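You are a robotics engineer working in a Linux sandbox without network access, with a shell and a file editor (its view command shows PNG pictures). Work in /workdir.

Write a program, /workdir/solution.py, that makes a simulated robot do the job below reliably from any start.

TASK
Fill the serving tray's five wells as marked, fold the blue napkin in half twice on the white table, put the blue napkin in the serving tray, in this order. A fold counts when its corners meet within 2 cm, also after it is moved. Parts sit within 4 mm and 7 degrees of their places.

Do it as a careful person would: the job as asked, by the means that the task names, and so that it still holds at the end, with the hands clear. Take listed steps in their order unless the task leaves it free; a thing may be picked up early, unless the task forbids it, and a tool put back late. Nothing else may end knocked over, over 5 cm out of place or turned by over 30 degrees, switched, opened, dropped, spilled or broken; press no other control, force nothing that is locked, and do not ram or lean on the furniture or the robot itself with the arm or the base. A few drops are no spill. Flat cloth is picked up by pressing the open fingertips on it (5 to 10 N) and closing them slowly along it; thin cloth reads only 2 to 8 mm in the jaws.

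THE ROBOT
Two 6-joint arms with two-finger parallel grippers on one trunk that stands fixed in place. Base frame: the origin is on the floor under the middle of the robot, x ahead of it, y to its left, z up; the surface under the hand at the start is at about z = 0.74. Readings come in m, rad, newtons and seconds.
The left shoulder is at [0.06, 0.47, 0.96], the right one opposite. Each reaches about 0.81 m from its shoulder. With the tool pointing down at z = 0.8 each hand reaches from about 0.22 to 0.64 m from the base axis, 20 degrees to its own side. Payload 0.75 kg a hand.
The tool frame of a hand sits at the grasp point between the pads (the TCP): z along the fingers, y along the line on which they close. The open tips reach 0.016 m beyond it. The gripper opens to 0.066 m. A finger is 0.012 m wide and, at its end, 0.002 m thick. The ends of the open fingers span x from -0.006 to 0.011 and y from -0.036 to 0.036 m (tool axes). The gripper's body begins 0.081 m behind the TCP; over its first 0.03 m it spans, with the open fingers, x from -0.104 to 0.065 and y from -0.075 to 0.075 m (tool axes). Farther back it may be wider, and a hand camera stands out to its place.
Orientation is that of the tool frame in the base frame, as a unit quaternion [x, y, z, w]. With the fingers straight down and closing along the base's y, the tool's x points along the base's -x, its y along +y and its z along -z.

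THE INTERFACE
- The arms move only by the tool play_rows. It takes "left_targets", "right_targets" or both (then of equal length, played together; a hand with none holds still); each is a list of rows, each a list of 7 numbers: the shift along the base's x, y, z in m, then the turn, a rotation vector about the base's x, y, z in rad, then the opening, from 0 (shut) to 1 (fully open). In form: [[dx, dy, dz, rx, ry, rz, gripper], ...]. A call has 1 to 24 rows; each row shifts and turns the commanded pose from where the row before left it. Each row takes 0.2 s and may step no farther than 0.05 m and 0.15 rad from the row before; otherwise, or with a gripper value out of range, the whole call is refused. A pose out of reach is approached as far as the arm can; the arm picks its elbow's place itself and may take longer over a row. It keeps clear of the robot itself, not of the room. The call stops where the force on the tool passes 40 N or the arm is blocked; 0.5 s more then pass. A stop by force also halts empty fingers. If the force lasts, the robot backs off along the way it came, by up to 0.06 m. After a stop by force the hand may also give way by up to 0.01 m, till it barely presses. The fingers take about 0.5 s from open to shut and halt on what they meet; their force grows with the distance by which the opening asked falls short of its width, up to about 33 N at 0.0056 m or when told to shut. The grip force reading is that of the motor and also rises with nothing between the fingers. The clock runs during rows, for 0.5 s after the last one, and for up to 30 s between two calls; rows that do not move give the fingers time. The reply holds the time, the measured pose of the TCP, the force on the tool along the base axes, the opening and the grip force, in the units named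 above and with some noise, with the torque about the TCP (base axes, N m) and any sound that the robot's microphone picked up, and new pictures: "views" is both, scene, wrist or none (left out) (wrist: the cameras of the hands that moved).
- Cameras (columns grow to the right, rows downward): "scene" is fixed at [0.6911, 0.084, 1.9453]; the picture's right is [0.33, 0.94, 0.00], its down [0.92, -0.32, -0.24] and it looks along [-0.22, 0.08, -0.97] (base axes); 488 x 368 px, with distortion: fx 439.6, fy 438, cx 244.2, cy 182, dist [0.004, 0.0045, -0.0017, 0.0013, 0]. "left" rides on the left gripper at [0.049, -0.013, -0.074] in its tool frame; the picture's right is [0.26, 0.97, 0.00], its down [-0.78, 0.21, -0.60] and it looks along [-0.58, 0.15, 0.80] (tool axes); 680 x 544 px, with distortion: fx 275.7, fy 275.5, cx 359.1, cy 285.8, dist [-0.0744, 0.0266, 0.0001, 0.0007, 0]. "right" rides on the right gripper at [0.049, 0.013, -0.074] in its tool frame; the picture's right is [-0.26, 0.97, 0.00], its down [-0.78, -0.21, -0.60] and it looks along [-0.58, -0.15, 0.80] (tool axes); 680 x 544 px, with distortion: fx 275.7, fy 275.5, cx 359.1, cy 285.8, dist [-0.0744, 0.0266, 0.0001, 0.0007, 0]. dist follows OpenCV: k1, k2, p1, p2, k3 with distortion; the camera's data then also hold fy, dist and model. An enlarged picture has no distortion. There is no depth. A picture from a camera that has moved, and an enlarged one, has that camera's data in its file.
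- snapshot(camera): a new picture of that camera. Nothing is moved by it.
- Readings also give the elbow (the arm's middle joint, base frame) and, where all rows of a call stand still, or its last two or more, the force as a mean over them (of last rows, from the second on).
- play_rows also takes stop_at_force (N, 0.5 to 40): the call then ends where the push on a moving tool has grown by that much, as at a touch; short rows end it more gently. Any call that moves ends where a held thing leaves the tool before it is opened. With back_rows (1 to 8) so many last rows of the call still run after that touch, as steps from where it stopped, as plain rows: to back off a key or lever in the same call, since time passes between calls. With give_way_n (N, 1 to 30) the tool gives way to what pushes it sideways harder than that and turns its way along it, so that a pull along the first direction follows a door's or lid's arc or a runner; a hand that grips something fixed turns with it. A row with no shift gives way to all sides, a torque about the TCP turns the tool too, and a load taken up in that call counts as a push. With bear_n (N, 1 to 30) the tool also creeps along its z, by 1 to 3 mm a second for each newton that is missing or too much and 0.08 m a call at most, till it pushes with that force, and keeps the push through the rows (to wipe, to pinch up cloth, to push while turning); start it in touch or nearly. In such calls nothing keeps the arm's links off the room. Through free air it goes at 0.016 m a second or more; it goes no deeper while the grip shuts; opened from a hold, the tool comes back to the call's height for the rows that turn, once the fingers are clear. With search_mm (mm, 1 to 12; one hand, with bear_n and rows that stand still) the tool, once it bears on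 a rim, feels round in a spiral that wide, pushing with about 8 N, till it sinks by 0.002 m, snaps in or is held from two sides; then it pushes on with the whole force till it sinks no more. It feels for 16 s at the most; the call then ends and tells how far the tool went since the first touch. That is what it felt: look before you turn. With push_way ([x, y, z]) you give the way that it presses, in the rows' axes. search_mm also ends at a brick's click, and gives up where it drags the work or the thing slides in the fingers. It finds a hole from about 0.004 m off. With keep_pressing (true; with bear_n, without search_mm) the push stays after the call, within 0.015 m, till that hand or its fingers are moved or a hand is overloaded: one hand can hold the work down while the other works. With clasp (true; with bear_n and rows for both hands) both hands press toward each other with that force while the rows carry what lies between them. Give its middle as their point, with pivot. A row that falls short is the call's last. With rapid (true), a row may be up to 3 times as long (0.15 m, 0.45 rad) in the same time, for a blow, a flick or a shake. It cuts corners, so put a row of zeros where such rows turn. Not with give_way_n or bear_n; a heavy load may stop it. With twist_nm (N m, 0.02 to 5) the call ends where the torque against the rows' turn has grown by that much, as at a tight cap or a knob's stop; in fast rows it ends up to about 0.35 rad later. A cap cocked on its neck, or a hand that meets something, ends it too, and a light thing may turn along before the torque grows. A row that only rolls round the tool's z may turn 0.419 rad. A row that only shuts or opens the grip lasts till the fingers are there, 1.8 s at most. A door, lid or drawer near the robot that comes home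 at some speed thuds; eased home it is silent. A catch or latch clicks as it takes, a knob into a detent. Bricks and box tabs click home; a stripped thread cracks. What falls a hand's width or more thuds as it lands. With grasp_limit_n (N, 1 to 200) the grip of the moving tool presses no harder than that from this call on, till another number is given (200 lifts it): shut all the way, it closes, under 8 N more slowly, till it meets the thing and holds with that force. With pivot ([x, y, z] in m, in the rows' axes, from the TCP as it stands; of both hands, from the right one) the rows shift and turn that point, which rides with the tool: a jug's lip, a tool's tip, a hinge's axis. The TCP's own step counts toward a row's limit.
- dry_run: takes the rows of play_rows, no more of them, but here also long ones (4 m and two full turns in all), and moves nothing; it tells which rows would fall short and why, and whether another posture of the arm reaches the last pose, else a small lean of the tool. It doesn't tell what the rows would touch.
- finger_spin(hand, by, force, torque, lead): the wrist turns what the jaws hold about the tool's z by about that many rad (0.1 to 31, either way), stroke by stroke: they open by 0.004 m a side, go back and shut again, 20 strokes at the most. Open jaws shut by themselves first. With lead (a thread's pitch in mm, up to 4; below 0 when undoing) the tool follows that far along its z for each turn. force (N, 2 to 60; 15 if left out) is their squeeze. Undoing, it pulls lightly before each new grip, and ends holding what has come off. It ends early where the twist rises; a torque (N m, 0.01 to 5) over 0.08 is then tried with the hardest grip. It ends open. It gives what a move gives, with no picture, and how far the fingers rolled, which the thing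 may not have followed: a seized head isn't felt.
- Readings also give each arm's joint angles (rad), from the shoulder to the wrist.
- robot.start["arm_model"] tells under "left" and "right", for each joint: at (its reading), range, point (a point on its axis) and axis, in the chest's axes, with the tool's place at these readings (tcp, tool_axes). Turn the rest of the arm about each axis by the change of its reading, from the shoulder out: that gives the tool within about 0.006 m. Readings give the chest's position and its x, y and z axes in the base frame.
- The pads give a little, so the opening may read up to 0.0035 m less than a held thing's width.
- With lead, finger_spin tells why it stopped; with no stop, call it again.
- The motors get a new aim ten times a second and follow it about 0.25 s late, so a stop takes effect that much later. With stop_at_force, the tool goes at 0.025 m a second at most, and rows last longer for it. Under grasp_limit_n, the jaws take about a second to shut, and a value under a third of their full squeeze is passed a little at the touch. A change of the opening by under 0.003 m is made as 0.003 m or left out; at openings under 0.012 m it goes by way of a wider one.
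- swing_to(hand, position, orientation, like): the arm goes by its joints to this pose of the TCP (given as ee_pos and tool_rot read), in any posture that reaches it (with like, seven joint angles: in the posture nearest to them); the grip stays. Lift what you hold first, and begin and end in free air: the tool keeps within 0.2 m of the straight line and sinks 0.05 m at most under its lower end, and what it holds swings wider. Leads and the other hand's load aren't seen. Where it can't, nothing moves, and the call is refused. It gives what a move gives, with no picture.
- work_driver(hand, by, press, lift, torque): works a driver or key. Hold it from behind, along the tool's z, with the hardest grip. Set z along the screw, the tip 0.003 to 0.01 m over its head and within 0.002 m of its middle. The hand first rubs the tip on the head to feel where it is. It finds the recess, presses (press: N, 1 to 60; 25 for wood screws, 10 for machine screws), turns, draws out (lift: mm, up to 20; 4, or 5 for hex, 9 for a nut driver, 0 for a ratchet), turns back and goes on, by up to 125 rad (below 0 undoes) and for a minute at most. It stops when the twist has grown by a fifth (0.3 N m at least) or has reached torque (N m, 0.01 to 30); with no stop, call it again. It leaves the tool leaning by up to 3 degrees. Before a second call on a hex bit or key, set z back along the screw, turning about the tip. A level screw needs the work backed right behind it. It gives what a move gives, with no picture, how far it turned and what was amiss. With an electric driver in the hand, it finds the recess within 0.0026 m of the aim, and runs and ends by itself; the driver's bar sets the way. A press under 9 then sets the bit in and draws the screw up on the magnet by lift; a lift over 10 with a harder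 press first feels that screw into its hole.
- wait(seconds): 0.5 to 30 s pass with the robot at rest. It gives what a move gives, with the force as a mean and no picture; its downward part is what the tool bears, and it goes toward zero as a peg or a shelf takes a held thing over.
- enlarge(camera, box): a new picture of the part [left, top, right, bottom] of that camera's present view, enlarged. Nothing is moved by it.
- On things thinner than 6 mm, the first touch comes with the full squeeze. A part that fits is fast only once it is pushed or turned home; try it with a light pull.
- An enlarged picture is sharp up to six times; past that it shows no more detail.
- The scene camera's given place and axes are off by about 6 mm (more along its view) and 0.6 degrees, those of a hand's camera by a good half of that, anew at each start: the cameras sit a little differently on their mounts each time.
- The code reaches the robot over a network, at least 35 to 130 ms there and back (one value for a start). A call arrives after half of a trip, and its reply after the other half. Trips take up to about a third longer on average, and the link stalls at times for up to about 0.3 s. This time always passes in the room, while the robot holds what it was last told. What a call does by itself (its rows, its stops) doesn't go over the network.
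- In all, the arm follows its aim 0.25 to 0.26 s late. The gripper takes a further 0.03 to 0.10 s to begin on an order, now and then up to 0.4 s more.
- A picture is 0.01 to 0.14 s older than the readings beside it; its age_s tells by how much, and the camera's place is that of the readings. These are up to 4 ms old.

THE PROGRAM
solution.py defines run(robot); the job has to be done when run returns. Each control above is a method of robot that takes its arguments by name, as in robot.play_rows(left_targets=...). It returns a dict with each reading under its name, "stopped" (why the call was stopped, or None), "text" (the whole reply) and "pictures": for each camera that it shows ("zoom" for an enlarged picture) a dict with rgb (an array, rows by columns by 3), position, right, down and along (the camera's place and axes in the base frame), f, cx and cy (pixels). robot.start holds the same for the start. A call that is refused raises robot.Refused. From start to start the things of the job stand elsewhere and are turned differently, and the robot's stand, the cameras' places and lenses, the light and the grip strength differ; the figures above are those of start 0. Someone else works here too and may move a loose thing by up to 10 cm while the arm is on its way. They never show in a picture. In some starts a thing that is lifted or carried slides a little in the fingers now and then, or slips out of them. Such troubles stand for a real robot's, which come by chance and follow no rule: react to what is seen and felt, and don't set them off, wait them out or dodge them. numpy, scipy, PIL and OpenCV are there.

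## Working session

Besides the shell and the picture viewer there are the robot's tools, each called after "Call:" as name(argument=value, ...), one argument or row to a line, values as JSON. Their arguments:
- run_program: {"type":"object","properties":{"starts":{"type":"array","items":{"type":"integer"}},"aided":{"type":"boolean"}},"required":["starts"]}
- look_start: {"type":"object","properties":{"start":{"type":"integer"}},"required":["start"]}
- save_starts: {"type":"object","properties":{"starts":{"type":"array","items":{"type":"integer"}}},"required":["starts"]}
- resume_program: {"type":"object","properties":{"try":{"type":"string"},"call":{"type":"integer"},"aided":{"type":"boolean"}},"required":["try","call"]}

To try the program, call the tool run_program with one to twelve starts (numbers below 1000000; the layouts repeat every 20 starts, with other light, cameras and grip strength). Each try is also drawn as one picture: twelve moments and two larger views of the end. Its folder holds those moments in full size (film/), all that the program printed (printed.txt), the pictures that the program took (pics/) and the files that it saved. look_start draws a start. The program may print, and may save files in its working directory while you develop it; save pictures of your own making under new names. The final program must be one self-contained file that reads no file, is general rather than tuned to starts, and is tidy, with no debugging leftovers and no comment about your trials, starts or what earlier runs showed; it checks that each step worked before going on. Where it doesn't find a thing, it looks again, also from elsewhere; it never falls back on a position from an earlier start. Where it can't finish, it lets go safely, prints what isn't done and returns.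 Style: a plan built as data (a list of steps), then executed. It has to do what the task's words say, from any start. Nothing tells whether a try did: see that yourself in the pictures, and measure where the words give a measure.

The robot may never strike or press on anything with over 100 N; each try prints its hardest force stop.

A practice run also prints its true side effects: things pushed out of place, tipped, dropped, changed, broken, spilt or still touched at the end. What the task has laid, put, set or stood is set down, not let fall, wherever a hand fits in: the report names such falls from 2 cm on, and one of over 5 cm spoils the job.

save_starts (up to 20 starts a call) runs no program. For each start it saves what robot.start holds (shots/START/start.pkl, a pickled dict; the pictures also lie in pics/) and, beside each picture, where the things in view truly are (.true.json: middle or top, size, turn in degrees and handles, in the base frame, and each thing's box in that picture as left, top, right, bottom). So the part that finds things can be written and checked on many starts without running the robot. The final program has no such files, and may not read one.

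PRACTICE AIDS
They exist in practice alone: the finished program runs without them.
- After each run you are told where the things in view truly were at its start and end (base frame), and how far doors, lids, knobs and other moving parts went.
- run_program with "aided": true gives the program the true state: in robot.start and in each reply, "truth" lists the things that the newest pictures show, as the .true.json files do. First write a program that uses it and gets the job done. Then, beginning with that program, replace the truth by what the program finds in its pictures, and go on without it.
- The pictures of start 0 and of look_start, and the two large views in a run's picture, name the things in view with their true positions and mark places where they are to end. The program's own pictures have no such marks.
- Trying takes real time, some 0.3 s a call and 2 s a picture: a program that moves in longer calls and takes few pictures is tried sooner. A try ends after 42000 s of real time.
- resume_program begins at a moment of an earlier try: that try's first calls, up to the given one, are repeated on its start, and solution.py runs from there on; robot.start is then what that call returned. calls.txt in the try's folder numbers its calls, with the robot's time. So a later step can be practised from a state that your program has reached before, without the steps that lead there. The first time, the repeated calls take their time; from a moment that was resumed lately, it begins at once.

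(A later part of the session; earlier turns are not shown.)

```bash
cd /workdir && cat src/b_arm.py
```

```text
# ---------------------------------------------------------------- the arms

FULL_OPENING = 0.066
TIP = np.array([0.0035, 0.0, 0.016])
FINGER_OUTLINE = np.array([[0.01593, 0.01748, -0.02], [0.00856, 0.0005, 0.01757],
                           [-0.00134, 0.00007, 0.01647], [-0.02433, 0.00638, -0.048]])
FINGER_LOOK = (1.0, 0.9, 0.9, 0.0)
MOVING_JOINTS = [0, 1, 3, 4, 5, 6]
LONGEST_SPAN = 0.592


class Trouble(Exception):
    """A step did not work out."""


def finger_outlines(width):
    return [(FINGER_OUTLINE + [0, width / 2, 0]) * [1, side, 1] for side in (-1, 1)]


def finger_edges(width):
    edges = Edges()
    for outline in finger_outlines(width):
        for index, count in enumerate((14, 5, 20)):
            ends = outline[index:index + 2]
            edges += Edges.line(*(ends if outline[0, 1] > 0 else ends[::-1]), FINGER_LOOK, count)
    return edges


class Arm:
    """One arm: its kinematics, and what the pictures have shown of how its tool truly lies.

    The error of the readings is put down to offsets of the six joints, of the tool on the wrist, and of the whole arm
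    in the scene camera's frame. Each fitted hand picture refines these offsets.
    """

    SPREAD = np.r_[0.012, 0.012, 0.015, 0.03, 0.025, 0.04, [0.001] * 3, 0.004, 0.004, 0.01, 0.015, 0.015, 0.002, 0.012]
    UNEXPLAINED = np.r_[[0.001] * 3, [0.003] * 3]

    def __init__(self, name, start):
        self.name = name
        model = start["arm_model"][name]
        chest = pose(start["chest position"], np.array(start["chest axes"]).T)
        self.joint_points = apply(chest, np.array(model["point"])[MOVING_JOINTS])
        self.joint_axes = unit(np.array(model["axis"])[MOVING_JOINTS] @ chest[:3, :3].T)
        self.rest_angles = np.array(model["at"])[MOVING_JOINTS]
        self.limits = np.array(model["range"])[MOVING_JOINTS]
        self.rest_tool = chest @ pose(model["tcp"], Rotation.from_matrix(np.array(model["tool_axes"]).T).as_matrix())
        self.shoulder = self.joint_points[1]
        self.wrist = apply(inverse(self.rest_tool), self.joint_points[4])
        self.offsets = np.zeros(len(self.SPREAD))
        self.covariance = np.diag(self.SPREAD ** 2)
        self.extra = np.zeros(6)
        self.read(start)
        self.aim, self.opening = self.reading, min(self.width, FULL_OPENING)
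        self.mount = inverse(self.reading) @ View(start["pictures"][name]).camera
        self.mount_share = 0.5

    def read(self, reply):
        name = self.name
        self.reading = pose(reply[name + "_ee_pos"], Rotation.from_quat(reply[name + "_tool_rot"]).as_matrix())
        self.angles = np.array(reply[name + "_joint angles"])[MOVING_JOINTS]
        self.width = reply[name + "_width"]
        self.force = np.array(reply.get(name + "_mean force", reply[name + "_contact_force"]))
        self.torque = np.array(reply[name + "_wrist_torque"])

    def kinematics(self, angles):
        """The tool's pose at these joint angles, and how it moves with each of them."""
        frame, axes, points = np.eye(4), [], []
        for axis, point, change in zip(self.joint_axes, self.joint_points, angles - self.rest_angles):
            axes.append(frame[:3, :3] @ axis)
            points.append(apply(frame, point))
            rotation = cv2.Rodrigues(axis * change)[0]
            frame = frame @ pose(point - rotation @ point, rotation)
        tool = frame @ self.rest_tool
        return tool, np.r_[np.cross(axes, tool[:3, 3] - points).T, np.transpose(axes)]

    def angles_for(self, tool):
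        """The joint angles that give this pose, with the elbow up and the wrist not flipped."""
        reach = apply(tool, self.wrist) - self.shoulder
        rest_reach = self.joint_points[4] - self.shoulder
        swing = wrap(heading(reach) - heading(rest_reach)) * self.joint_axes[0, 2]
        angles = np.r_[self.rest_angles[0] + swing, 0.3, 1.6, 0.0, 1.2, 0.0]
        angles[5] = turn_vector(tool[:3, :3] @ self.kinematics(angles)[0][:3, :3].T) @ self.kinematics(angles)[1][3:, 5]
        for _ in range(12):
            reached, slopes = self.kinematics(angles)
            step = np.linalg.solve(slopes.T @ slopes + 1e-5 * np.eye(6), slopes.T @ gap(reached, tool))
            angles = angles + step / max(1.0, 2.5 * abs(step).max())
            if abs(step).max() < 1e-3:
                break
        return angles

    def span(self, tool):
        return np.linalg.norm(apply(tool, self.wrist) - self.shoulder)

    def bearing(self, point):
        return heading(point - self.shoulder)

    def reaches(self, tool, spare=0.0):
        if self.span(tool) > LONGEST_SPAN - spare:
            return False
        angles = self.angles_for(tool)
        return bool((angles > self.limits[:, 0] + 0.12).all() and (angles < self.limits[:, 1] - 0.12).all())

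    def leaning(self, tool, axis=None, spare=0.0):
        """This pose, leant about the fingertips (and about the axis, if given) just enough to be in reach."""
        tip = apply(tool, TIP)
        axis = np.cross(UP, level(self.bearing(tip))) if axis is None else axis
        options = [nudged(tool, np.r_[0, 0, 0, axis * angle * way], tip)
                   for angle in np.arange(0, 1.0, 0.01) for way in (1, -1)]
        fitting = [option for option in options if self.span(option) <= LONGEST_SPAN - spare]
        return fitting[0] if fitting else min(options, key=self.span)

    def effects(self, reading, angles):
        """How each of the offsets shifts and turns the tool."""
        axes = np.kron(np.eye(2), reading[:3, :3])
        about_up = np.r_[np.cross(UP, reading[:3, 3] - [0.5, 0.1, 0]), UP]
        return np.c_[self.kinematics(angles)[1], axes, np.eye(6)[:, :3], about_up]

    @property
    def tool(self):
        """Where the tool truly is."""
        return nudged(self.reading, self.effects(self.reading, self.angles) @ self.offsets + self.extra)

    def reading_for(self, tool):
        """The reading at which the tool truly has this pose."""
        error = self.effects(tool, self.angles_for(tool)) @ self.offsets + self.extra
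        return nudged(tool, -error)

    def run_up(self, reading):
        """A pose just short of this one for every joint; coming from there, friction holds the arm back alike."""
        slopes = self.kinematics(self.angles_for(reading))[1]
        sideways = -np.sign(slopes[:3, 0] @ slopes[:3, 3])
        return nudged(reading, -slopes @ np.radians([0.9, 2.2, -1.5, 2.0 * sideways, -2.2, 2.0]))

    def find_mount(self, view):
        """Finds where the hand camera sits on the tool from the outline of the fingers."""
        edges = finger_edges(self.width)
        across, along = np.arange(-0.010, 0.0101, 0.0014), np.arange(-0.018, 0.0181, 0.003)
        shifts = grid(across, across, along) @ self.mount[:3, :3].T
        rough = best_camera(view, edges, self.mount, np.zeros(3), np.c_[shifts, 0 * shifts], 4)
        spread = np.r_[[0.006] * 3, [0.005] * 3]
        fit = Fit(view, lambda x: edges, lambda x: nudged(self.mount, x * spread), gap(self.mount, rough) / spread)
        if fit.share > self.mount_share and fit.count > 40:
            self.mount, self.mount_share = nudged(self.mount, fit.x * spread), fit.share

    def view(self, picture):
        """A hand picture with the camera's true pose as far as known, and the fingers marked as hiding the rest."""
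        view = View(picture)
        if self.mount_share < 0.75 and self.width > 0.06:
            self.find_mount(view)
        view.camera = self.tool @ self.mount
        for back, tip, far_tip, root in finger_outlines(self.width):
            outline = np.r_[np.linspace(tip + 1.8 * (back - tip), tip, 8),
                            np.linspace(far_tip, far_tip + 1.3 * (root - far_tip), 8)]
            pixels = view.project(outline, self.mount)
            border = view.size[0] * (tip[1] > 0)
            rest = [[pixels[-1, 0], 2 * view.size[1]], [border, 2 * view.size[1]], [border, pixels[0, 1]]]
            cv2.fillPoly(view.hidden, [np.r_[pixels, rest].astype(np.int32)], 1)
        view.hidden = cv2.dilate(view.hidden, np.ones((5, 5)))
        return view

    def take_bearings(self, view, edges_from, least=50):
        """Refines the offsets from known edges in a hand picture; edges_from(eye) gives those seen from there."""
        effects = self.effects(self.reading, self.angles)
        root = np.linalg.cholesky(self.covariance)
        steps = np.c_[effects @ root, np.diag(self.UNEXPLAINED)]
        expected = effects @ self.offsets
        tool = nudged(self.reading, expected)
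        camera, guess = tool @ self.mount, np.zeros(steps.shape[1])
        edges = edges_from(camera[:3, 3])
        doubt = np.linalg.norm(steps, axis=1)
        if doubt[3:].max() > 0.012 or doubt[:3].max() > 0.004:
            shifts, turns = np.arange(-0.036, 0.0361, 0.006), np.arange(-0.12, 0.121, 0.03)
            rough = best_camera(view, edges, camera, tool[:3, 3], grid(shifts, shifts, [0], [0], [0], turns), 5)
            shifts, turns = np.array([-0.005, 0, 0.005]), np.arange(-0.03, 0.031, 0.015)
            rough = best_camera(view, edges, rough, tool[:3, 3], grid(shifts, shifts, shifts, turns, turns, turns), 3)
            guess = np.linalg.pinv(steps) @ gap(tool, rough @ inverse(self.mount))
        fit = Fit(view, lambda x: edges, lambda x: nudged(self.reading, expected + steps @ x) @ self.mount, guess)
        note("bearings", self.name, fit.count, round(fit.share, 2), round(np.linalg.norm(fit.x), 1), 1e3 * (steps @ fit.x))
        if fit.count < least or fit.share < 0.6 or np.linalg.norm(fit.x) > 6:
            return False
        size = len(self.offsets)
        self.offsets = self.offsets + root @ fit.x[:size]
        self.covariance = root @ fit.covariance[:size, :size] @ root.T + np.diag((0.01 * self.SPREAD) ** 2)
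        self.extra = self.UNEXPLAINED * fit.x[size:]
        view.camera = self.tool @ self.mount
        return True


def between(start, end, share):
    return nudged(start, share * gap(start, end))


def straight(start, end, step):
    """Poses from after start up to end, no farther apart than step."""
    way = gap(start, end)
    count = int(max(1, np.ceil(np.linalg.norm(way[:3]) / step), np.ceil(np.linalg.norm(way[3:]) / 0.14)))
    return [nudged(start, way * (index + 1) / count) for index in range(count)]


def raised(tool, height):
    return pose(tool[:3, 3] + UP * height, tool)


def tip_at(point, axes):
    """The tool pose that puts the middle between the fingertips at this point."""
    return pose(point - axes[:3, :3] @ TIP, axes)


class Body:
    """The robot: moves its arms to true poses and takes its pictures."""

    def __init__(self, robot):
        self.robot = robot
        self.arms = {name: Arm(name, robot.start) for name in HANDS}
        self.left, self.right = self.arms["left"], self.arms["right"]
        self.overview = View(robot.start["pictures"]["scene"])
        self.pictures = {}
        for arm in self.arms.values():
            arm.view(robot.start["pictures"][arm.name])

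    def play(self, ways, openings=None, **options):
        """Plays a list of readings for each arm, a row each; returns why the arms stopped early, if they did.

        An arm's opening is one number, reached gradually, or a list with one for each row.
        """
        count = max(len(way) for way in ways.values())
        plans = {}
        for arm, way in ways.items():
            opening = (openings or {}).get(arm, arm.opening)
            widths = opening if np.ndim(opening) else np.linspace(arm.opening, opening, count + 1)[1:]
            plans[arm] = list(zip(way + way[-1:] * (count - len(way)), widths))
        for first in range(0, count, 24):
            rows = {}
            for arm, plan in plans.items():
                rows[arm.name + "_targets"] = []
                for reading, width in plan[first:first + 24]:
                    row = np.r_[gap(arm.aim, reading), np.clip(width / FULL_OPENING, 0, 1)]
                    rows[arm.name + "_targets"].append(row.tolist())
                    arm.aim, arm.opening = reading, width
            last = first + 24 >= count
            reply = self.robot.play_rows(**rows, **{key: value for key, value in options.items()
                                                    if last or key != "views"})
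            self.pictures = reply["pictures"]
            for arm in self.arms.values():
                arm.read(reply)
            for arm in plans:
                lag = gap(arm.reading, arm.aim)
                lost = reply["stopped"] or "bear_n" in options or np.linalg.norm(lag[:3]) > 0.025
                if lost:
                    arm.aim = arm.reading
            trace(self, reply, plans)
            if reply["stopped"]:
                return reply["stopped"]
        return None

    def route(self, arm, tools, step):
        way = [arm.aim]
        for tool in tools:
            way += straight(way[-1], arm.reading_for(tool), step)
        return way[1:]

    def move(self, goals, openings=None, step=0.045, rest=0, **options):
        """Moves each arm through its true pose or list of them; the arms start together."""
        ways = {arm: self.route(arm, goal if isinstance(goal, list) else [goal], step) for arm, goal in goals.items()}
        return self.play({arm: way + way[-1:] * rest for arm, way in ways.items()}, openings, **options)

    def grip(self, openings, rows=1, **options):
        return self.play({arm: [arm.aim] * rows for arm in openings}, openings, **options)

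    def settle(self, goals, via=None, openings=None, within=(0.0007, 0.006), tries=3, **options):
        """Brings the arms to their true poses despite the joints' friction, by way of the poses in via."""
        readings = {arm: arm.reading_for(goal) for arm, goal in goals.items()}
        for attempt in range(tries):
            ways = {}
            for arm, reading in readings.items():
                way = [arm.aim] + self.route(arm, (via or {}).get(arm, []) if attempt == 0 else [], 0.045)
                start = arm.run_up(reading)
                ways[arm] = way[1:] + straight(way[-1], start, 0.045) + [start, between(start, reading, 0.6), reading, reading]
            stopped = self.play(ways, openings, **(options if tries == 1 else {}))
            if stopped:
                raise Trouble(f"an arm was stopped on its way ({stopped})")
            errors = {arm: gap(arm.reading, reading) for arm, reading in readings.items()}
            for arm in readings:
                note("settle", arm.name, 1e3 * errors[arm][:3], np.degrees(errors[arm][3:]))
                arm.aim = arm.reading
            readings = {arm: readings[arm] for arm, error in errors.items()
                        if np.linalg.norm(error[:3]) > within[0] or np.linalg.norm(error[3:]) > within[1]}
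            if not readings:
                break

    def hand_view(self, arm):
        """What the hand camera shows now."""
        if arm.name not in self.pictures:
            self.pictures.update(self.robot.snapshot(camera=arm.name)["pictures"])
        return arm.view(self.pictures[arm.name])

    def scene_view(self, points=None):
        """A new picture from the scene camera, enlarged round the points if there are any."""
        if points is None:
            return View(self.robot.snapshot(camera="scene")["pictures"]["scene"])
        pixels = self.overview.project(points)
        low = np.clip(pixels.min(0), 0, self.overview.size - 20)
        high = np.clip(pixels.max(0), low + 20, self.overview.size)
        return View(self.robot.enlarge(camera="scene", box=[int(v) for v in (*low, *high)])["pictures"]["zoom"])
```

```bash
cd /workdir && cat src/c_cloth_see.py src/z_dev.py dev/e2.py dev/build.sh
```

```text
# ---------------------------------------------------------------- seeing the napkin

CLOTH_Z = TABLE_Z + 0.0015
CHECK_LOOK = (0.85, 0.52, 0.17, 0.25)
WORK_AREA = ((0.16, -0.42), (0.86, 0.62))


class Map:
    """A picture redrawn as seen from straight above, on a level plane; rows run along x and columns along y."""

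    def __init__(self, view, low, high, height, cell=0.001):
        self.low, self.cell, self.height = np.array(low[:2], float), cell, height
        axes = [np.arange(a, b, cell) for a, b in zip(low[:2], high[:2])]
        self.points = grid(*axes, [height]).reshape(len(axes[0]), len(axes[1]), 3)
        pixels = view.project(self.points)
        self.seen = view.sees(pixels, 0)
        self.rgb = view.colour(pixels, 0.5) * self.seen[..., None]
        bright = self.rgb[self.seen] if self.seen.any() else np.ones((1, 3))
        self.white = np.median(bright[bright.min(1) >= np.percentile(bright.min(1), 85)], 0)
        self.shade = self.rgb / np.maximum(self.white, 1)

    def place(self, columns_rows):
        cells = np.asarray(columns_rows, float).reshape(-1, 2)[:, ::-1]
        return np.c_[self.low + cells * self.cell, np.full(len(cells), self.height)]

    def cells(self, points):
        return ((np.asarray(points)[..., :2] - self.low) / self.cell)[..., ::-1]

    def blueness(self):
        red, _, blue = np.moveaxis(self.shade, -1, 0)
        return (blue - red) / (blue + red + 0.1)


def check_edges(plan):
    """The outlines of the napkin's dark squares."""
    dark = plan.blueness() > 0.27
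    red = cv2.GaussianBlur(plan.shade[..., 0], (0, 0), 0.8)
    slope = np.stack(np.gradient(cv2.GaussianBlur(red, (0, 0), 1.2))[::-1], -1)
    edges = Edges()
    for outline in cv2.findContours(dark.astype(np.uint8), cv2.RETR_LIST, cv2.CHAIN_APPROX_NONE)[0]:
        if cv2.contourArea(outline) * plan.cell ** 2 < 4e-4:
            continue
        cells = outline[::8, 0].astype(np.float32)
        outward = unit(sample(slope, cells))
        offsets = np.arange(-4, 4.1, 0.25)
        rise = np.maximum(np.gradient(sample(red, cells[:, None] + outward[:, None] * offsets[:, None]), axis=1), 0)
        weights = np.maximum(rise - 0.5 * rise.max(1, keepdims=True), 0) + 1e-9
        cells = cells + outward * ((weights * offsets).sum(1) / weights.sum(1))[:, None]
        across = np.c_[outward[:, ::-1], np.zeros(len(cells))]
        edges += Edges(plan.place(cells), np.cross(UP, across), [CHECK_LOOK] * len(cells))[rise.sum(1) > 0.2]
    return edges


class Napkin:
    """The napkin as it lies in a picture: its outline, its four corners (anticlockwise) and its pattern."""

    def __init__(self, view, height=CLOTH_Z):
        self.plan = plan = Map(view, *WORK_AREA, height)
        blue = cv2.GaussianBlur(plan.blueness(), (0, 0), 1.0)
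        lit = plan.shade[..., 2] > 0.3
        cloth = cv2.morphologyEx(((blue > 0.06) & lit).astype(np.uint8), cv2.MORPH_CLOSE, np.ones((5, 5)))
        labels, count = ndimage.label(cv2.morphologyEx(cloth, cv2.MORPH_OPEN, np.ones((3, 3))))
        darks = ndimage.sum((blue > 0.27) & lit, labels, np.arange(count + 1))
        if darks[1:].max(initial=0) * plan.cell ** 2 < 0.003:
            raise Trouble("the napkin is not in sight")
        self.mask = ndimage.binary_fill_holes(labels == 1 + darks[1:].argmax())
        outline = cv2.findContours(self.mask.astype(np.uint8), cv2.RETR_EXTERNAL, cv2.CHAIN_APPROX_NONE)[0][0]
        self.outline = plan.place(outline)
        self.area = self.mask.sum() * plan.cell ** 2
        box = plan.place(cv2.boxPoints(cv2.minAreaRect(outline)))
        self.middle = box.mean(0)
        along = heading(box[1] - box[0])
        diagonals = [level(along + np.pi / 4 + quarter * np.pi / 2) for quarter in range(4)]
        self.corners = np.array([self.outline[(self.outline @ diagonal).argmax()] for diagonal in diagonals])
        self.sides = np.linalg.norm(np.roll(self.corners, -1, 0) - self.corners, axis=1)
        self.edges = check_edges(plan)

    def side_toward(self, direction):
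        """The two corners of the side that faces this way."""
        index = ((self.corners + np.roll(self.corners, -1, 0)) @ direction).argmax()
        return self.corners[index], self.corners[(index + 1) % 4]

    def inside_of(self, side, inset):
        """The point this far in from the middle of a side."""
        middle, along = np.mean(side, 0), unit(side[1] - side[0])
        inward = np.cross(UP, along)
        near = self.outline[(abs((self.outline - middle) @ along) < 0.02) & (abs((self.outline - middle) @ inward) < 0.04)]
        return middle + inward * (inset + np.median((near - middle) @ inward))


# ---- development aids
import time, os, pickle
np.set_printoptions(precision=1, suppress=True, linewidth=200)
T0 = time.time()
CALLS = [0]
TRUTH = {}
LOG = open("log.txt", "w") if "runs" in os.getcwd() else None
def say(*a): print(*a, file=LOG, flush=True)
def note(*a): say("   ", *a)
def trace(body, reply, plans):
    odd = [l for l in reply["text"].split("\n") if not l.startswith(("left_", "right_", "chest", "t:")) and "joints allow" not in l]
    o = f'[{CALLS[0]}] t={reply["t"]:.1f} ({time.time()-T0:.0f})'
    for arm in plans: o += f' | {arm.name[0]} {1e3*arm.tool[:3,3]} F{arm.force} T{100*arm.torque} w{1e3*arm.width:.1f}'
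    say(o, *odd, reply["stopped"] or "")
class Spy:
    def __init__(s, robot):
        s._r = robot; s.start = robot.start; s.Refused = robot.Refused; s.log = [("start", {}, robot.start)]; s._see(robot.start)
    def _see(s, r):
        seen = set()
        for t in r.get("truth") or []:
            if t["name"] not in seen: TRUTH[t["name"]] = t; seen.add(t["name"])
    def __getattr__(s, name):
        def call(**k):
            r = getattr(s._r, name)(**k); CALLS[0] += 1; s._see(r); s.log.append((name, k, r)); return r
        return call
def nap(tag=""):
    t = TRUTH.get("blue napkin")
    if t is None: return
    c = np.array(t["own_corners"]); d = lambda i, j: round(1e3 * np.linalg.norm(c[i] - c[j]))
    say("    NAPKIN", tag, (1e3 * c).round().astype(int).tolist(), t["top_z"], t["lies_open"], "d03 d12 d01 d23 d02 d13", d(0, 3), d(1, 2), d(0, 1), d(2, 3), d(0, 2), d(1, 3)); return c
def start_number():
    import re
    return int(re.search(r"start(\d+)", os.getcwd()).group(1))


PARK = {"left": pose([0.24, 0.56, 1.0], pointing_down(0.0)), "right": pose([0.24, -0.50, 1.0], pointing_down(0.0))}
def table_points(low=(0.24, -0.34), high=(0.72, 0.24)):
    return grid([low[0], high[0]], [low[1], high[1]], [TABLE_Z])
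def park(body, arms):
    body.move({a: [raised(a.tool, max(0, 0.93 - a.tool[2, 3])), PARK[a.name]] for a in arms}, step=0.049)
def look(body, tag, height=CLOTH_Z):
    n = Napkin(body.scene_view(table_points()), height); nap(tag)
    note("seen", (1e3 * n.corners[:, :2]).round().tolist(), 1e3 * n.sides, round(n.area / 0.131, 3)); return n
def pinch(body, napkin, spots, opening, force, tilt, hover=0.012, via=None):
    body.move({a: (via or {}).get(a, []) + [raised(t, 0.08)] for a, t in spots.items()}, {a: opening for a in spots}, rest=1, views="wrist")
    for a in spots: a.take_bearings(body.hand_view(a), lambda eye: napkin.edges)
    goals = {}
    for a, t in spots.items():
        out = level(a.bearing(t[:3, 3]))
        goals[a] = nudged(t, np.r_[UP * hover - 0.002 * out, np.radians(tilt) * np.cross(UP, out)], apply(t, TIP))
    body.settle(goals, within=(0.0015, 0.006), tries=3)
    body.grip({a: opening for a in spots}, rows=10, bear_n=force, views="wrist")
    for a, t in spots.items():
        e = gap(t, a.tool); note("pressed", a.name, 1e3 * e[:3], np.degrees(t[:3, :3].T @ e[3:]))
    widths = list(np.linspace(opening, 0.013, 7)[1:]) + [0.0] * 4
    body.play({a: [raised(a.aim, 1e-4 * ((i + 1) % 2)) for i in range(len(widths))] for a in spots}, {a: widths for a in spots}, bear_n=force, views="wrist")
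    for a, t in spots.items():
        e = gap(t, a.tool); note("closed", a.name, 1e3 * e[:3], np.degrees(t[:3, :3].T @ e[3:]), "WIDTH", round(a.width * 1e3, 1))
    body.move({a: raised(a.tool, 0.04) for a in spots}, step=0.02, rest=1, views="wrist")
    for a in spots: a.aim = a.reading
    return all(a.width > 0.0012 for a in spots)
def carry(body, spots, origin, end, length, roll, extra=0.03, over=0.0):
    rel = {a: inverse(origin) @ t for a, t in spots.items()}
    def at(frame): return {a: a.leaning(frame @ rel[a]) for a in spots}
    def go(frames, step, **k):
        poses = [at(f) for f in frames]; body.move({a: [p[a] for p in poses] for a in spots}, step=step, **k)
    def back(d, h, r=0.0): return end @ pose([-d, 0, h], turn([0, r, 0]))
    run = 1.15 * length + extra
    top = raised(origin, length + 0.012 + over); start = back(run, length + 0.012 + over)
    go([raised(origin, 0.1), top] + [between(top, start, k / 4) for k in range(1, 5)], 0.025, rest=2, views="both"); nap("hanging")
    go([back(run - 0.01, length - 0.012), back(run / 2, length / 2), back(extra, 0.022, roll), back(0, 0.012, roll)], 0.02, rest=1)
    for a in spots: a.aim = a.reading
    go([back(0, 0.014, roll)], 0.02, rest=1, views="both"); nap("laid")
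    for a in spots: a.aim = a.reading
    body.grip({a: 0.014 for a in spots})
    go([back(-0.022, 0.018, roll), back(-0.03, 0.05, roll / 2), back(-0.02, 0.1)], 0.015, views="wrist")
def flat(point, yaw): return pose([point[0], point[1], TABLE_Z], turn(UP * yaw))
def run(robot):
    s = start_number(); body = Body(Spy(robot)); L, R = body.left, body.right
    opening, force, tilt, mode2, mode3 = [(0.045, 5, 0.9, "one64", "fold-across"), (0.045, 5, 1.3, "two", "fold-across"), (0.05, 4, 0.9, "one45", "open-along"), (0.045, 7, 1.3, "two", "open-along"),
        (0.035, 5, 1.0, "one64", "corner"), (0.05, 5, 1.0, "two", "corner"), (0.045, 5, 1.0, "one45", "fold-along"), (0.045, 5, 1.7, "two", "fold-along"),
        (0.045, 3, 0.8, "one64", "open-across"), (0.045, 5, 1.1, "two", "open-across"), (0.045, 5, 1.1, "two", "corner-across"), (0.04, 5, 1.0, "one64", "corner-across")][s % 20]
    say("VARIANT", opening, force, tilt, mode2, mode3)
    park(body, (L, R)); n = look(body, "start")
    pts = {L: n.inside_of(n.side_toward(level(np.pi / 2)), 0.018), R: n.inside_of(n.side_toward(level(-np.pi / 2)), 0.018)}
    across = heading(pts[R] - pts[L]); spots = {}
    for a, yaw in ((L, across), (R, across + np.pi)):
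        t = tip_at(pts[a], pointing_down(yaw)); spots[a] = a.leaning(t, t[:3, 1], 0.008)
    if not pinch(body, n, spots, opening, force, tilt): return say("FAILED pinch 1")
    carry(body, spots, flat((pts[L] + pts[R]) / 2, across - np.pi / 2), flat((0.335, -0.075), np.pi), 0.181 - opening / 2, np.radians(15))
    park(body, (L, R)); n = look(body, "fold1", TABLE_Z + 0.0025)
    near, far = n.inside_of(n.side_toward(level(np.pi)), 0.014), n.inside_of(n.side_toward(level(0)), 0.014)
    yaw = heading(far - near); mid = (near + far) / 2
    if mode2 == "two":
        o2 = 0.05
        spots = {L: tip_at(near, pointing_down(yaw + np.pi, -np.radians(15))), R: tip_at(far, pointing_down(yaw, -np.radians(4)))}
        via = {L: [pose([0.30, 0.2, 0.98], pointing_down(-1.8))]}
        note("spans", L.span(spots[L]), R.span(spots[R]))
        if not pinch(body, n, spots, o2, force, tilt, via=via): return say("FAILED pinch 2")
        carry(body, spots, flat(mid, yaw - np.pi / 2), flat((0.335, 0.0), np.pi), 0.181 - o2 / 2, np.radians(15)); lead = np.pi
        body.move({L: pose([0.30, 0.2, 0.98], pointing_down(0.6)), R: pose([0.30, -0.25, 0.98], pointing_down(-0.6))})
        park(body, (L, R))
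    else:
        o2 = 0.064 if mode2 == "one64" else 0.045
        spots = {R: tip_at(mid, pointing_down(yaw))}
        if not pinch(body, n, spots, o2, force, tilt): return say("FAILED pinch 2")
        carry(body, spots, flat(mid, yaw + np.pi / 2), flat((0.39, 0.07), np.pi / 2), 0.181 - o2 / 2, np.radians(25)); lead = np.pi / 2
        park(body, (R,))
    n = look(body, "fold2", TABLE_Z + 0.0045)
    fold_side, open_side = n.side_toward(level(lead)), n.side_toward(level(lead + np.pi))
    o3 = 0.05; length = 0.165
    if mode3.startswith("corner"):
        c = np.array(TRUTH["blue napkin"]["own_corners"]).mean(0); corner = n.corners[np.linalg.norm(n.corners - c, axis=1).argmin()]
        out = heading(corner - n.middle); point = corner - level(out) * (0.04 if mode3 == "corner" else 0.022); length = 0.22
        yaw = out if mode3 == "corner" else out + np.pi / 2
    else:
        side = fold_side if mode3.startswith("fold") else open_side
        out = heading(side[1] - side[0]) - np.pi / 2; point = n.inside_of(side, 0.018)
        yaw = out if mode3.endswith("along") else out + np.pi / 2
    b = L.bearing(point); yaw = yaw if abs(wrap(yaw - b)) < np.pi / 2 else yaw + np.pi
    t = tip_at(point, pointing_down(yaw)); spots = {L: L.leaning(t, t[:3, 1], 0.008)}; note("span", L.span(spots[L]), np.degrees(np.arccos(-spots[L][2, 2])))
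    if L.span(spots[L]) > LONGEST_SPAN or spots[L][2, 2] > -0.8:
        arm = R; b = R.bearing(point); yaw = yaw if abs(wrap(yaw - b)) < np.pi / 2 else yaw + np.pi
        t = tip_at(point, pointing_down(yaw)); spots = {R: R.leaning(t, t[:3, 1], 0.008)}; note("with the right hand", R.span(spots[R]))
    if not pinch(body, n, spots, o3, force, tilt): return say("FAILED pinch 3")
    go = wrap(out); end = np.array([0.42, -0.02 if L in spots else -0.1, 0]) + 0.09 * level(go)
    carry(body, spots, flat(point, out), flat(end, go), length, 0.0, extra=0.0, over=0.05)
    park(body, spots); look(body, "moved", TABLE_Z + 0.0045)
#!/bin/bash
cd /workdir; cat src/[a-y]_*.py src/z_dev.py "$@" > solution.py; python3 -m py_compile solution.py
```

```bash
cd /workdir && cat dev/layouts.txt && cat shots/0/pics/*scene*.true.json | head -150; ls shots/0 shots/0/pics
```

```text
== 0 [0.342, 0.2883, 0.9901] [0.3507, 0.0002, 0.9515] [0.6911 0.084  1.9453] [-0.0001, -0.0001, 0.9601]
   serving tray [0.568, 0.34, 0.756] [0.3, 0.33, 0.032] 86.0
   juice glass [0.585, 0.424, 0.786] [0.056, 0.055, 0.08] 86.0
   green dip pot [0.676, 0.372, 0.769] [0.05, 0.049, 0.046] 86.0
   yellow butter pot [0.668, 0.272, 0.767] [0.043, 0.042, 0.042] 86.0
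   white salt shaker [0.571, 0.245, 0.773] [0.027, 0.027, 0.055] 86.0
   black pepper shaker [0.578, 0.329, 0.773] [0.027, 0.027, 0.055] 86.0
   blue napkin [[0.261, 0.169], [0.259, -0.194], [0.62, -0.203], [0.622, 0.161]]
   white table [0.52, 0.13, 0.74] [0.9, 0.61] -90.0
   serving tray [0.61, 0.337, 0.746] [0.282, 0.23] 86.0
== 1 [0.3359, 0.3741, 1.0646] [0.3499, 0.0191, 0.9498] [ 0.3015 -0.1402  1.9244] [0.0001, 0.0001, 0.9601]
   serving tray [0.503, 0.396, 0.756] [0.3, 0.33, 0.032] -98.0
   juice glass [0.481, 0.313, 0.786] [0.056, 0.055, 0.08] -98.0
   green dip pot [0.393, 0.371, 0.769] [0.05, 0.049, 0.046] -98.0
   yellow butter pot [0.407, 0.47, 0.767] [0.043, 0.042, 0.042] -98.0
   white salt shaker [0.506, 0.492, 0.773] [0.027, 0.027, 0.055] -98.0
   black pepper shaker [0.494, 0.407, 0.773] [0.027, 0.027, 0.055] -98.0
   blue napkin [[0.329, 0.131], [0.28, -0.227], [0.633, -0.286], [0.685, 0.074]]
   white table [0.52, 0.13, 0.74] [0.9, 0.61] -90.0
   serving tray [0.462, 0.402, 0.746] [0.282, 0.23] -98.0
== 2 [0.3782, 0.4308, 1.0434] [0.286, 0.0175, 0.9517] [0.5134 0.2635 1.963 ] [0.0001, 0.0001, 0.9598]
   serving tray [0.565, 0.343, 0.756] [0.3, 0.33, 0.032] -88.0
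   juice glass [0.557, 0.258, 0.786] [0.056, 0.055, 0.08] -88.0
   green dip pot [0.461, 0.3, 0.769] [0.05, 0.049, 0.046] -88.0
   yellow butter pot [0.458, 0.4, 0.767] [0.043, 0.042, 0.042] -88.0
   white salt shaker [0.552, 0.438, 0.773] [0.027, 0.027, 0.055] -88.0
   black pepper shaker [0.554, 0.353, 0.773] [0.027, 0.027, 0.055] -88.0
   blue napkin [[0.27, 0.125], [0.247, -0.237], [0.606, -0.266], [0.628, 0.096]]
   white table [0.52, 0.13, 0.74] [0.9, 0.61] -90.0
   serving tray [0.523, 0.342, 0.746] [0.282, 0.23] -88.0
== 3 [0.3305, 0.3938, 1.0613] [0.3504, 0.0209, 0.9506] [0.6681 0.3598 1.9353] [-0.0002, 0.0001, 0.96]
   serving tray [0.558, 0.372, 0.756] [0.3, 0.33, 0.032] -77.0
   juice glass [0.567, 0.287, 0.786] [0.056, 0.055, 0.08] -77.0
   green dip pot [0.464, 0.31, 0.769] [0.05, 0.049, 0.046] -77.0
   yellow butter pot [0.442, 0.408, 0.767] [0.043, 0.042, 0.042] -77.0
   white salt shaker [0.527, 0.463, 0.773] [0.027, 0.027, 0.055] -77.0
   black pepper shaker [0.546, 0.38, 0.773] [0.027, 0.027, 0.055] -77.0
   blue napkin [[0.311, 0.169], [0.309, -0.194], [0.67, -0.203], [0.672, 0.161]]
   white table [0.57, 0.13, 0.74] [0.9, 0.61] -90.0
   serving tray [0.517, 0.363, 0.746] [0.282, 0.23] -77.0
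== 4 [0.3701, 0.4297, 1.0421] [0.2856, 0.0211, 0.9506] [0.6278 0.298  1.9524] [0.0, -0.0, 0.96]
   serving tray [0.465, 0.354, 0.756] [0.3, 0.33, 0.032] -94.0
   juice glass [0.45, 0.27, 0.786] [0.056, 0.055, 0.08] -94.0
   green dip pot [0.358, 0.321, 0.769] [0.05, 0.049, 0.046] -94.0
   yellow butter pot [0.364, 0.421, 0.767] [0.043, 0.042, 0.042] -94.0
   white salt shaker [0.461, 0.45, 0.773] [0.027, 0.027, 0.055] -94.0
   black pepper shaker [0.456, 0.365, 0.773] [0.027, 0.027, 0.055] -94.0
   blue napkin [[0.269, 0.152], [0.318, -0.206], [0.675, -0.165], [0.626, 0.194]]
   white table [0.57, 0.13, 0.74] [0.9, 0.61] -90.0
   serving tray [0.424, 0.357, 0.746] [0.282, 0.23] -94.0
== 5 [0.3494, 0.4601, 1.0271] [0.2874, -0.0085, 1.0427] [ 0.6568 -0.2424  1.8938] [-0.0002, -0.0001, 0.96]
   serving tray [0.476, 0.392, 0.756] [0.3, 0.33, 0.032] 81.0
   juice glass [0.499, 0.475, 0.786] [0.056, 0.055, 0.08] 81.0
   green dip pot [0.586, 0.416, 0.769] [0.05, 0.049, 0.046] 81.0
   yellow butter pot [0.57, 0.317, 0.767] [0.043, 0.042, 0.042] 81.0
   white salt shaker [0.471, 0.297, 0.773] [0.027, 0.027, 0.055] 81.0
   black pepper shaker [0.484, 0.381, 0.773] [0.027, 0.027, 0.055] 81.0
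   blue napkin [[0.296, 0.136], [0.293, -0.227], [0.653, -0.236], [0.656, 0.127]]
   white table [0.57, 0.13, 0.74] [0.9, 0.61] -90.0
   serving tray [0.517, 0.386, 0.746] [0.282, 0.23] 81.0
== 6 [0.3118, 0.4845, 1.0278] [0.3501, 0.0129, 0.9501] [0.2981 0.3618 1.9432] [0.0, 0.0001, 0.9601]
   serving tray [0.495, 0.377, 0.756] [0.3, 0.33, 0.032] -93.0
   juice glass [0.481, 0.293, 0.786] [0.056, 0.055, 0.08] -93.0
   green dip pot [0.388, 0.342, 0.769] [0.05, 0.049, 0.046] -93.0
   yellow butter pot [0.392, 0.442, 0.767] [0.043, 0.042, 0.042] -93.0
   white salt shaker [0.489, 0.472, 0.773] [0.027, 0.027, 0.055] -93.0
   black pepper shaker [0.485, 0.387, 0.773] [0.027, 0.027, 0.055] -93.0
   blue napkin [[0.271, 0.231], [0.298, -0.131], [0.656, -0.11], [0.628, 0.22]]
   white table [0.52, 0.18, 0.74] [0.9, 0.61] -90.0
   serving tray [0.453, 0.379, 0.746] [0.282, 0.23] -93.0
   red screw cap [0.28, -0.378, 0.757] [0.029, 0.029, 0.034] 0.0
== 7 [0.3109, 0.321, 1.0698] [0.3505, 0.0011, 0.9509] [ 0.7376 -0.1585  1.9061] [0.0, -0.0001, 0.96]
   serving tray [0.461, 0.385, 0.756] [0.3, 0.33, 0.032] 177.0
   juice glass [0.377, 0.399, 0.786] [0.056, 0.055, 0.08] 177.0
   green dip pot [0.427, 0.492, 0.769] [0.05, 0.049, 0.046] 177.0
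   yellow butter pot [0.526, 0.487, 0.767] [0.043, 0.042, 0.042] 177.0
   white salt shaker [0.557, 0.39, 0.773] [0.027, 0.027, 0.055] 177.0
   black pepper shaker [0.472, 0.394, 0.773] [0.027, 0.027, 0.055] 177.0
   blue napkin [[0.306, 0.119], [0.288, -0.244], [0.647, -0.268], [0.665, 0.094]]
   white table [0.57, 0.13, 0.74] [0.9, 0.61] -90.0
   serving tray [0.463, 0.426, 0.746] [0.282, 0.23] 177.0
== 8 [0.3156, 0.4193, 1.0563] [0.35, 0.0104, 0.9503] [0.5872 0.0518 1.9642] [-0.0002, 0.0001, 0.9599]
   serving tray [0.453, 0.354, 0.756] [0.3, 0.33, 0.032] -94.0
   juice glass [0.437, 0.27, 0.786] [0.056, 0.055, 0.08] -94.0
   green dip pot [0.346, 0.321, 0.769] [0.05, 0.049, 0.046] -94.0
   yellow butter pot [0.352, 0.421, 0.767] [0.043, 0.042, 0.042] -94.0
   white salt shaker [0.449, 0.45, 0.773] [0.027, 0.027, 0.055] -94.0
   black pepper shaker [0.444, 0.365, 0.773] [0.027, 0.027, 0.055] -94.0
   blue napkin [[0.265, 0.126], [0.219, -0.234], [0.575, -0.287], [0.621, 0.074]]
   white table [0.52, 0.08, 0.74] [0.9, 0.61] -90.0
   serving tray [0.412, 0.357, 0.746] [0.282, 0.23] -94.0
== 9 [0.4067, 0.4346, 0.9996] [0.2856, 0.0188, 0.9503] [0.1754 0.0447 1.9332] [-0.0002, 0.0, 0.96]
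   serving tray [0.446, 0.347, 0.756] [0.3, 0.33, 0.032] -91.0
   juice glass [0.434, 0.262, 0.786] [0.056, 0.055, 0.08] -91.0
   green dip pot [0.34, 0.309, 0.769] [0.05, 0.049, 0.046] -91.0
   yellow butter pot [0.342, 0.409, 0.767] [0.043, 0.042, 0.042] -91.0
   white salt shaker [0.438, 0.442, 0.773] [0.027, 0.027, 0.055] -91.0
   black pepper shaker [0.436, 0.357, 0.773] [0.027, 0.027, 0.055] -91.0
   blue napkin [[0.293, 0.095], [0.264, -0.267], [0.623, -0.302], [0.651, 0.06]]
   white table [0.52, 0.08, 0.74] [0.9, 0.61] -90.0
   serving tray [0.405, 0.348, 0.746] [0.282, 0.23] -91.0
== 10 [0.3641, 0.3921, 1.0829] [0.2862, -0.0341, 1.0395] [ 0.5682 -0.0052  1.9618] [0.0, -0.0002, 0.96]
   serving tray [0.608, 0.373, 0.756] [0.3, 0.33, 0.032] -12.0
   juice glass [0.69, 0.347, 0.786] [0.056, 0.055, 0.08] -12.0
   green dip pot [0.627, 0.263, 0.769] [0.05, 0.049, 0.046] -12.0
   yellow butter pot [0.529, 0.283, 0.767] [0.043, 0.042, 0.042] -12.0
   white salt shaker [0.513, 0.383, 0.773] [0.027, 0.027, 0.055] -12.0
   black pepper shaker [0.597, 0.366, 0.773] [0.027, 0.027, 0.055] -12.0
   blue napkin [[0.336, 0.132], [0.309, -0.229], [0.667, -0.263], [0.695, 0.099]]
   white table [0.57, 0.13, 0.74] [0.9, 0.61] -90.0
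   serving tray [0.6, 0.333, 0.746] [0.282, 0.23] -12.0
== 11 [0.3384, 0.3831, 0.9776] [0.2835, 0.0371, 0.9512] [0.558  0.5104 1.9151] [0.0001, -0.0002, 0.96]
   serving tray [0.527, 0.384, 0.756] [0.3, 0.33, 0.032] 85.0
   juice glass [0.544, 0.468, 0.786] [0.056, 0.055, 0.08] 85.0
   green dip pot [0.635, 0.415, 0.769] [0.05, 0.049, 0.046] 85.0
   yellow butter pot [0.627, 0.316, 0.767] [0.043, 0.042, 0.042] 85.0
   white salt shaker [0.529, 0.289, 0.773] [0.027, 0.027, 0.055] 85.0
   black pepper shaker [0.536, 0.373, 0.773] [0.027, 0.027, 0.055] 85.0
   blue napkin [[0.259, 0.158], [0.308, -0.202], [0.665, -0.159], [0.616, 0.201]]
   white table [0.52, 0.18, 0.74] [0.9, 0.61] -90.0
   serving tray [0.569, 0.381, 0.746] [0.282, 0.23] 85.0
== 12 [0.3798, 0.4669, 1.0677] [0.3504, 0.0192, 0.9503] [0.3365 0.0962 1.9654] [-0.0002, -0.0, 0.9601]
   serving tray [0.477, 0.351, 0.756] [0.3, 0.33, 0.032] -92.0
   juice glass [0.464, 0.266, 0.786] [0.056, 0.055, 0.08] -92.0
   green dip pot [0.37, 0.315, 0.769] [0.05, 0.049, 0.046] -92.0
   yellow butter pot [0.374, 0.415, 0.767] [0.043, 0.042, 0.042] -92.0
   white salt shaker [0.47, 0.446, 0.773] [0.027, 0.027, 0.055] -92.0
   black pepper shaker [0.467, 0.361, 0.773] [0.027, 0.027, 0.055] -92.0
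   blue napkin [[0.232, 0.016], [0.311, -0.338], [0.664, -0.266], [0.585, 0.088]]
   white table [0.52, 0.08, 0.74] [0.9, 0.61] -90.0
   serving tray [0.435, 0.353, 0.746] [0.282, 0.23] -92.0
== 13 [0.376, 0.4387, 0.9795] [0.2852, 0.0229, 0.9514] [ 0.4885 -0.04    1.9494] [0.0001, -0.0001, 0.9601]
   serving tray [0.611, 0.399, 0.756] [0.3, 0.33, 0.032] 2.0
   juice glass [0.696, 0.392, 0.786] [0.056, 0.055, 0.08] 2.0
   green dip pot [0.655, 0.296, 0.769] [0.05, 0.049, 0.046] 2.0
   yellow butter pot [0.555, 0.292, 0.767] [0.043, 0.042, 0.042] 2.0
   white salt shaker [0.516, 0.385, 0.773] [0.027, 0.027, 0.055] 2.0
   black pepper shaker [0.601, 0.388, 0.773] [0.027, 0.027, 0.055] 2.0
   blue napkin [[0.254, 0.178], [0.245, -0.185], [0.605, -0.201], [0.614, 0.162]]
   white table [0.52, 0.18, 0.74] [0.9, 0.61] -90.0
   serving tray [0.612, 0.357, 0.746] [0.282, 0.23] 2.0
== 14 [0.3571, 0.444, 1.0838] [0.3501, -0.0014, 0.9517] [ 0.3746 -0.1177  1.9401] [-0.0001, 0.0001, 0.96]
   serving tray [0.528, 0.38, 0.756] [0.3, 0.33, 0.032] -174.0
   juice glass [0.442, 0.38, 0.786] [0.056, 0.055, 0.08] -174.0
   green dip pot [0.476, 0.48, 0.769] [0.05, 0.049, 0.046] -174.0
   yellow butter pot [0.576, 0.491, 0.767] [0.043, 0.042, 0.042] -174.0
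   white salt shaker [0.621, 0.4, 0.773] [0.027, 0.027, 0.055] -174.0
   black pepper shaker [0.537, 0.391, 0.773] [0.027, 0.027, 0.055] -174.0
   blue napkin [[0.232, 0.123], [0.268, -0.239], [0.627, -0.209], [0.59, 0.152]]
   white table [0.52, 0.13, 0.74] [0.9, 0.61] -90.0
   serving tray [0.523, 0.421, 0.746] [0.282, 0.23] -174.0
== 15 [0.3644, 0.3788, 1.0688] [0.2873, -0.0065, 1.0334] [ 0.586  -0.1852  1.9212] [-0.0001, -0.0, 0.9599]
   serving tray [0.538, 0.354, 0.756] [0.3, 0.33, 0.032] 87.0
   juice glass [0.553, 0.438, 0.786] [0.056, 0.055, 0.08] 87.0
   green dip pot [0.645, 0.388, 0.769] [0.05, 0.049, 0.046] 87.0
   yellow butter pot [0.639, 0.288, 0.767] [0.043, 0.042, 0.042] 87.0
   white salt shaker [0.543, 0.258, 0.773] [0.027, 0.027, 0.055] 87.0
   black pepper shaker [0.547, 0.343, 0.773] [0.027, 0.027, 0.055] 87.0
   blue napkin [[0.311, 0.169], [0.309, -0.194], [0.67, -0.203], [0.672, 0.161]]
   white table [0.57, 0.13, 0.74] [0.9, 0.61] -90.0
   serving tray [0.579, 0.351, 0.746] [0.282, 0.23] 87.0
== 16 [0.3742, 0.4656, 1.0813] [0.2853, 0.0247, 0.9815] [0.6329 0.0483 1.9547] [0.0001, -0.0, 0.96]
   serving tray [0.528, 0.376, 0.756] [0.3, 0.33, 0.032] -81.0
   juice glass [0.53, 0.291, 0.786] [0.056, 0.055, 0.08] -81.0
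   green dip pot [0.43, 0.321, 0.769] [0.05, 0.049, 0.046] -81.0
   yellow butter pot [0.415, 0.42, 0.767] [0.043, 0.042, 0.042] -81.0
   white salt shaker [0.504, 0.469, 0.773] [0.027, 0.027, 0.055] -81.0
   black pepper shaker [0.516, 0.385, 0.773] [0.027, 0.027, 0.055] -81.0
   blue napkin [[0.287, 0.13], [0.25, -0.231], [0.607, -0.275], [0.644, 0.086]]
   white table [0.52, 0.13, 0.74] [0.9, 0.61] -90.0
   serving tray [0.487, 0.37, 0.746] [0.282, 0.23] -81.0
== 17 [0.4112, 0.3631, 1.0729] [0.3502, 0.0142, 0.9509] [ 0.6087 -0.0817  1.9458] [0.0, 0.0, 0.9599]
   serving tray [0.561, 0.351, 0.756] [0.3, 0.33, 0.032] 78.0
   juice glass [0.588, 0.432, 0.786] [0.056, 0.055, 0.08] 78.0
   green dip pot [0.672, 0.369, 0.769] [0.05, 0.049, 0.046] 78.0
   yellow butter pot [0.652, 0.271, 0.767] [0.043, 0.042, 0.042] 78.0
   white salt shaker [0.552, 0.256, 0.773] [0.027, 0.027, 0.055] 78.0
   black pepper shaker [0.569, 0.339, 0.773] [0.027, 0.027, 0.055] 78.0
   blue napkin [[0.311, 0.169], [0.309, -0.194], [0.67, -0.203], [0.672, 0.161]]
   white table [0.57, 0.13, 0.74] [0.9, 0.61] -90.0
   serving tray [0.602, 0.343, 0.746] [0.282, 0.23] 78.0
== 18 [0.3973, 0.4342, 1.026] [0.3508, -0.0111, 0.9944] [ 0.7159 -0.0902  1.9287] [-0.0001, 0.0002, 0.9599]
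   serving tray [0.462, 0.382, 0.756] [0.3, 0.33, 0.032] -13.0
   juice glass [0.543, 0.354, 0.786] [0.056, 0.055, 0.08] -13.0
   green dip pot [0.478, 0.271, 0.769] [0.05, 0.049, 0.046] -13.0
   yellow butter pot [0.381, 0.293, 0.767] [0.043, 0.042, 0.042] -13.0
   white salt shaker [0.367, 0.393, 0.773] [0.027, 0.027, 0.055] -13.0
   black pepper shaker [0.45, 0.374, 0.773] [0.027, 0.027, 0.055] -13.0
   blue napkin [[0.293, 0.093], [0.32, -0.269], [0.679, -0.249], [0.652, 0.113]]
   white table [0.57, 0.13, 0.74] [0.9, 0.61] -90.0
   serving tray [0.453, 0.342, 0.746] [0.282, 0.23] -13.0
== 19 [0.4237, 0.3917, 1.0102] [0.3511, 0.0138, 0.951] [0.5872 0.0721 1.9679] [-0.0, 0.0, 0.9598]
   serving tray [0.567, 0.369, 0.756] [0.3, 0.33, 0.032] 71.0
   juice glass [0.604, 0.446, 0.786] [0.056, 0.055, 0.08] 71.0
   green dip pot [0.679, 0.372, 0.769] [0.05, 0.049, 0.046] 71.0
   yellow butter pot [0.646, 0.278, 0.767] [0.043, 0.042, 0.042] 71.0
   white salt shaker [0.545, 0.276, 0.773] [0.027, 0.027, 0.055] 71.0
   black pepper shaker [0.573, 0.356, 0.773] [0.027, 0.027, 0.055] 71.0
   blue napkin [[0.355, 0.141], [0.331, -0.221], [0.69, -0.252], [0.714, 0.11]]
   white table [0.57, 0.13, 0.74] [0.9, 0.61] -90.0
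   serving tray [0.606, 0.356, 0.746] [0.282, 0.23] 71.0
{"time_s": 0.0, "things": [{"name": "serving tray", "centre": [0.568, 0.34, 0.756], "size": [0.3, 0.33, 0.032], "yaw": 86.0, "tilt": 0, "foot_top_z": [0.74, 0.772], "box": [244, 142, 386, 286]}, {"name": "juice glass", "centre": [0.585, 0.424, 0.786], "size": [0.056, 0.055, 0.08], "yaw": 86.0, "tilt": 0, "foot_top_z": [0.746, 0.826], "box": [334, 192, 360, 218]}, {"name": "green dip pot", "centre": [0.676, 0.372, 0.769], "size": [0.05, 0.049, 0.046], "yaw": 86.0, "tilt": 0, "foot_top_z": [0.746, 0.792], "box": [330, 235, 351, 254]}, {"name": "yellow butter pot", "centre": [0.668, 0.272, 0.767], "size": [0.043, 0.042, 0.042], "yaw": 86.0, "tilt": 0, "foot_top_z": [0.746, 0.788], "box": [295, 246, 313, 263]}, {"name": "white salt shaker", "centre": [0.571, 0.245, 0.773], "size": [0.027, 0.027, 0.055], "yaw": 86.0, "tilt": 0, "foot_top_z": [0.746, 0.801], "box": [275, 218, 287, 230]}, {"name": "black pepper shaker", "centre": [0.578, 0.329, 0.773], "size": [0.027, 0.027, 0.055], "yaw": 86.0, "tilt": 0, "foot_top_z": [0.746, 0.801], "box": [305, 209, 318, 222]}, {"name": "blue napkin", "centre": [0.445, -0.02, 0.74], "corners": [[0.622, 0.161, 0.741], [0.261, 0.169, 0.741], [0.259, -0.194, 0.741], [0.62, -0.203, 0.741]], "top_z": 0.742, "own_corners": [[0.261, 0.169, 0.741], [0.259, -0.194, 0.741], [0.62, -0.203, 0.741], [0.622, 0.161, 0.741]], "lies_open": 1.0, "box": [96, 134, 257, 299]}, {"name": "white table", "top": [0.52, 0.13, 0.74], "size": [0.9, 0.61], "yaw": -90.0}, {"name": "serving tray", "top": [0.61, 0.337, 0.746], "size": [0.282, 0.23], "yaw": 86.0}]}shots/0:
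pics
start.pkl

shots/0/pics:
000_left.json
000_left.png
000_left.true.json
000_right.json
000_right.png
000_right.true.json
000_scene.json
000_scene.png
000_scene.true.json
```

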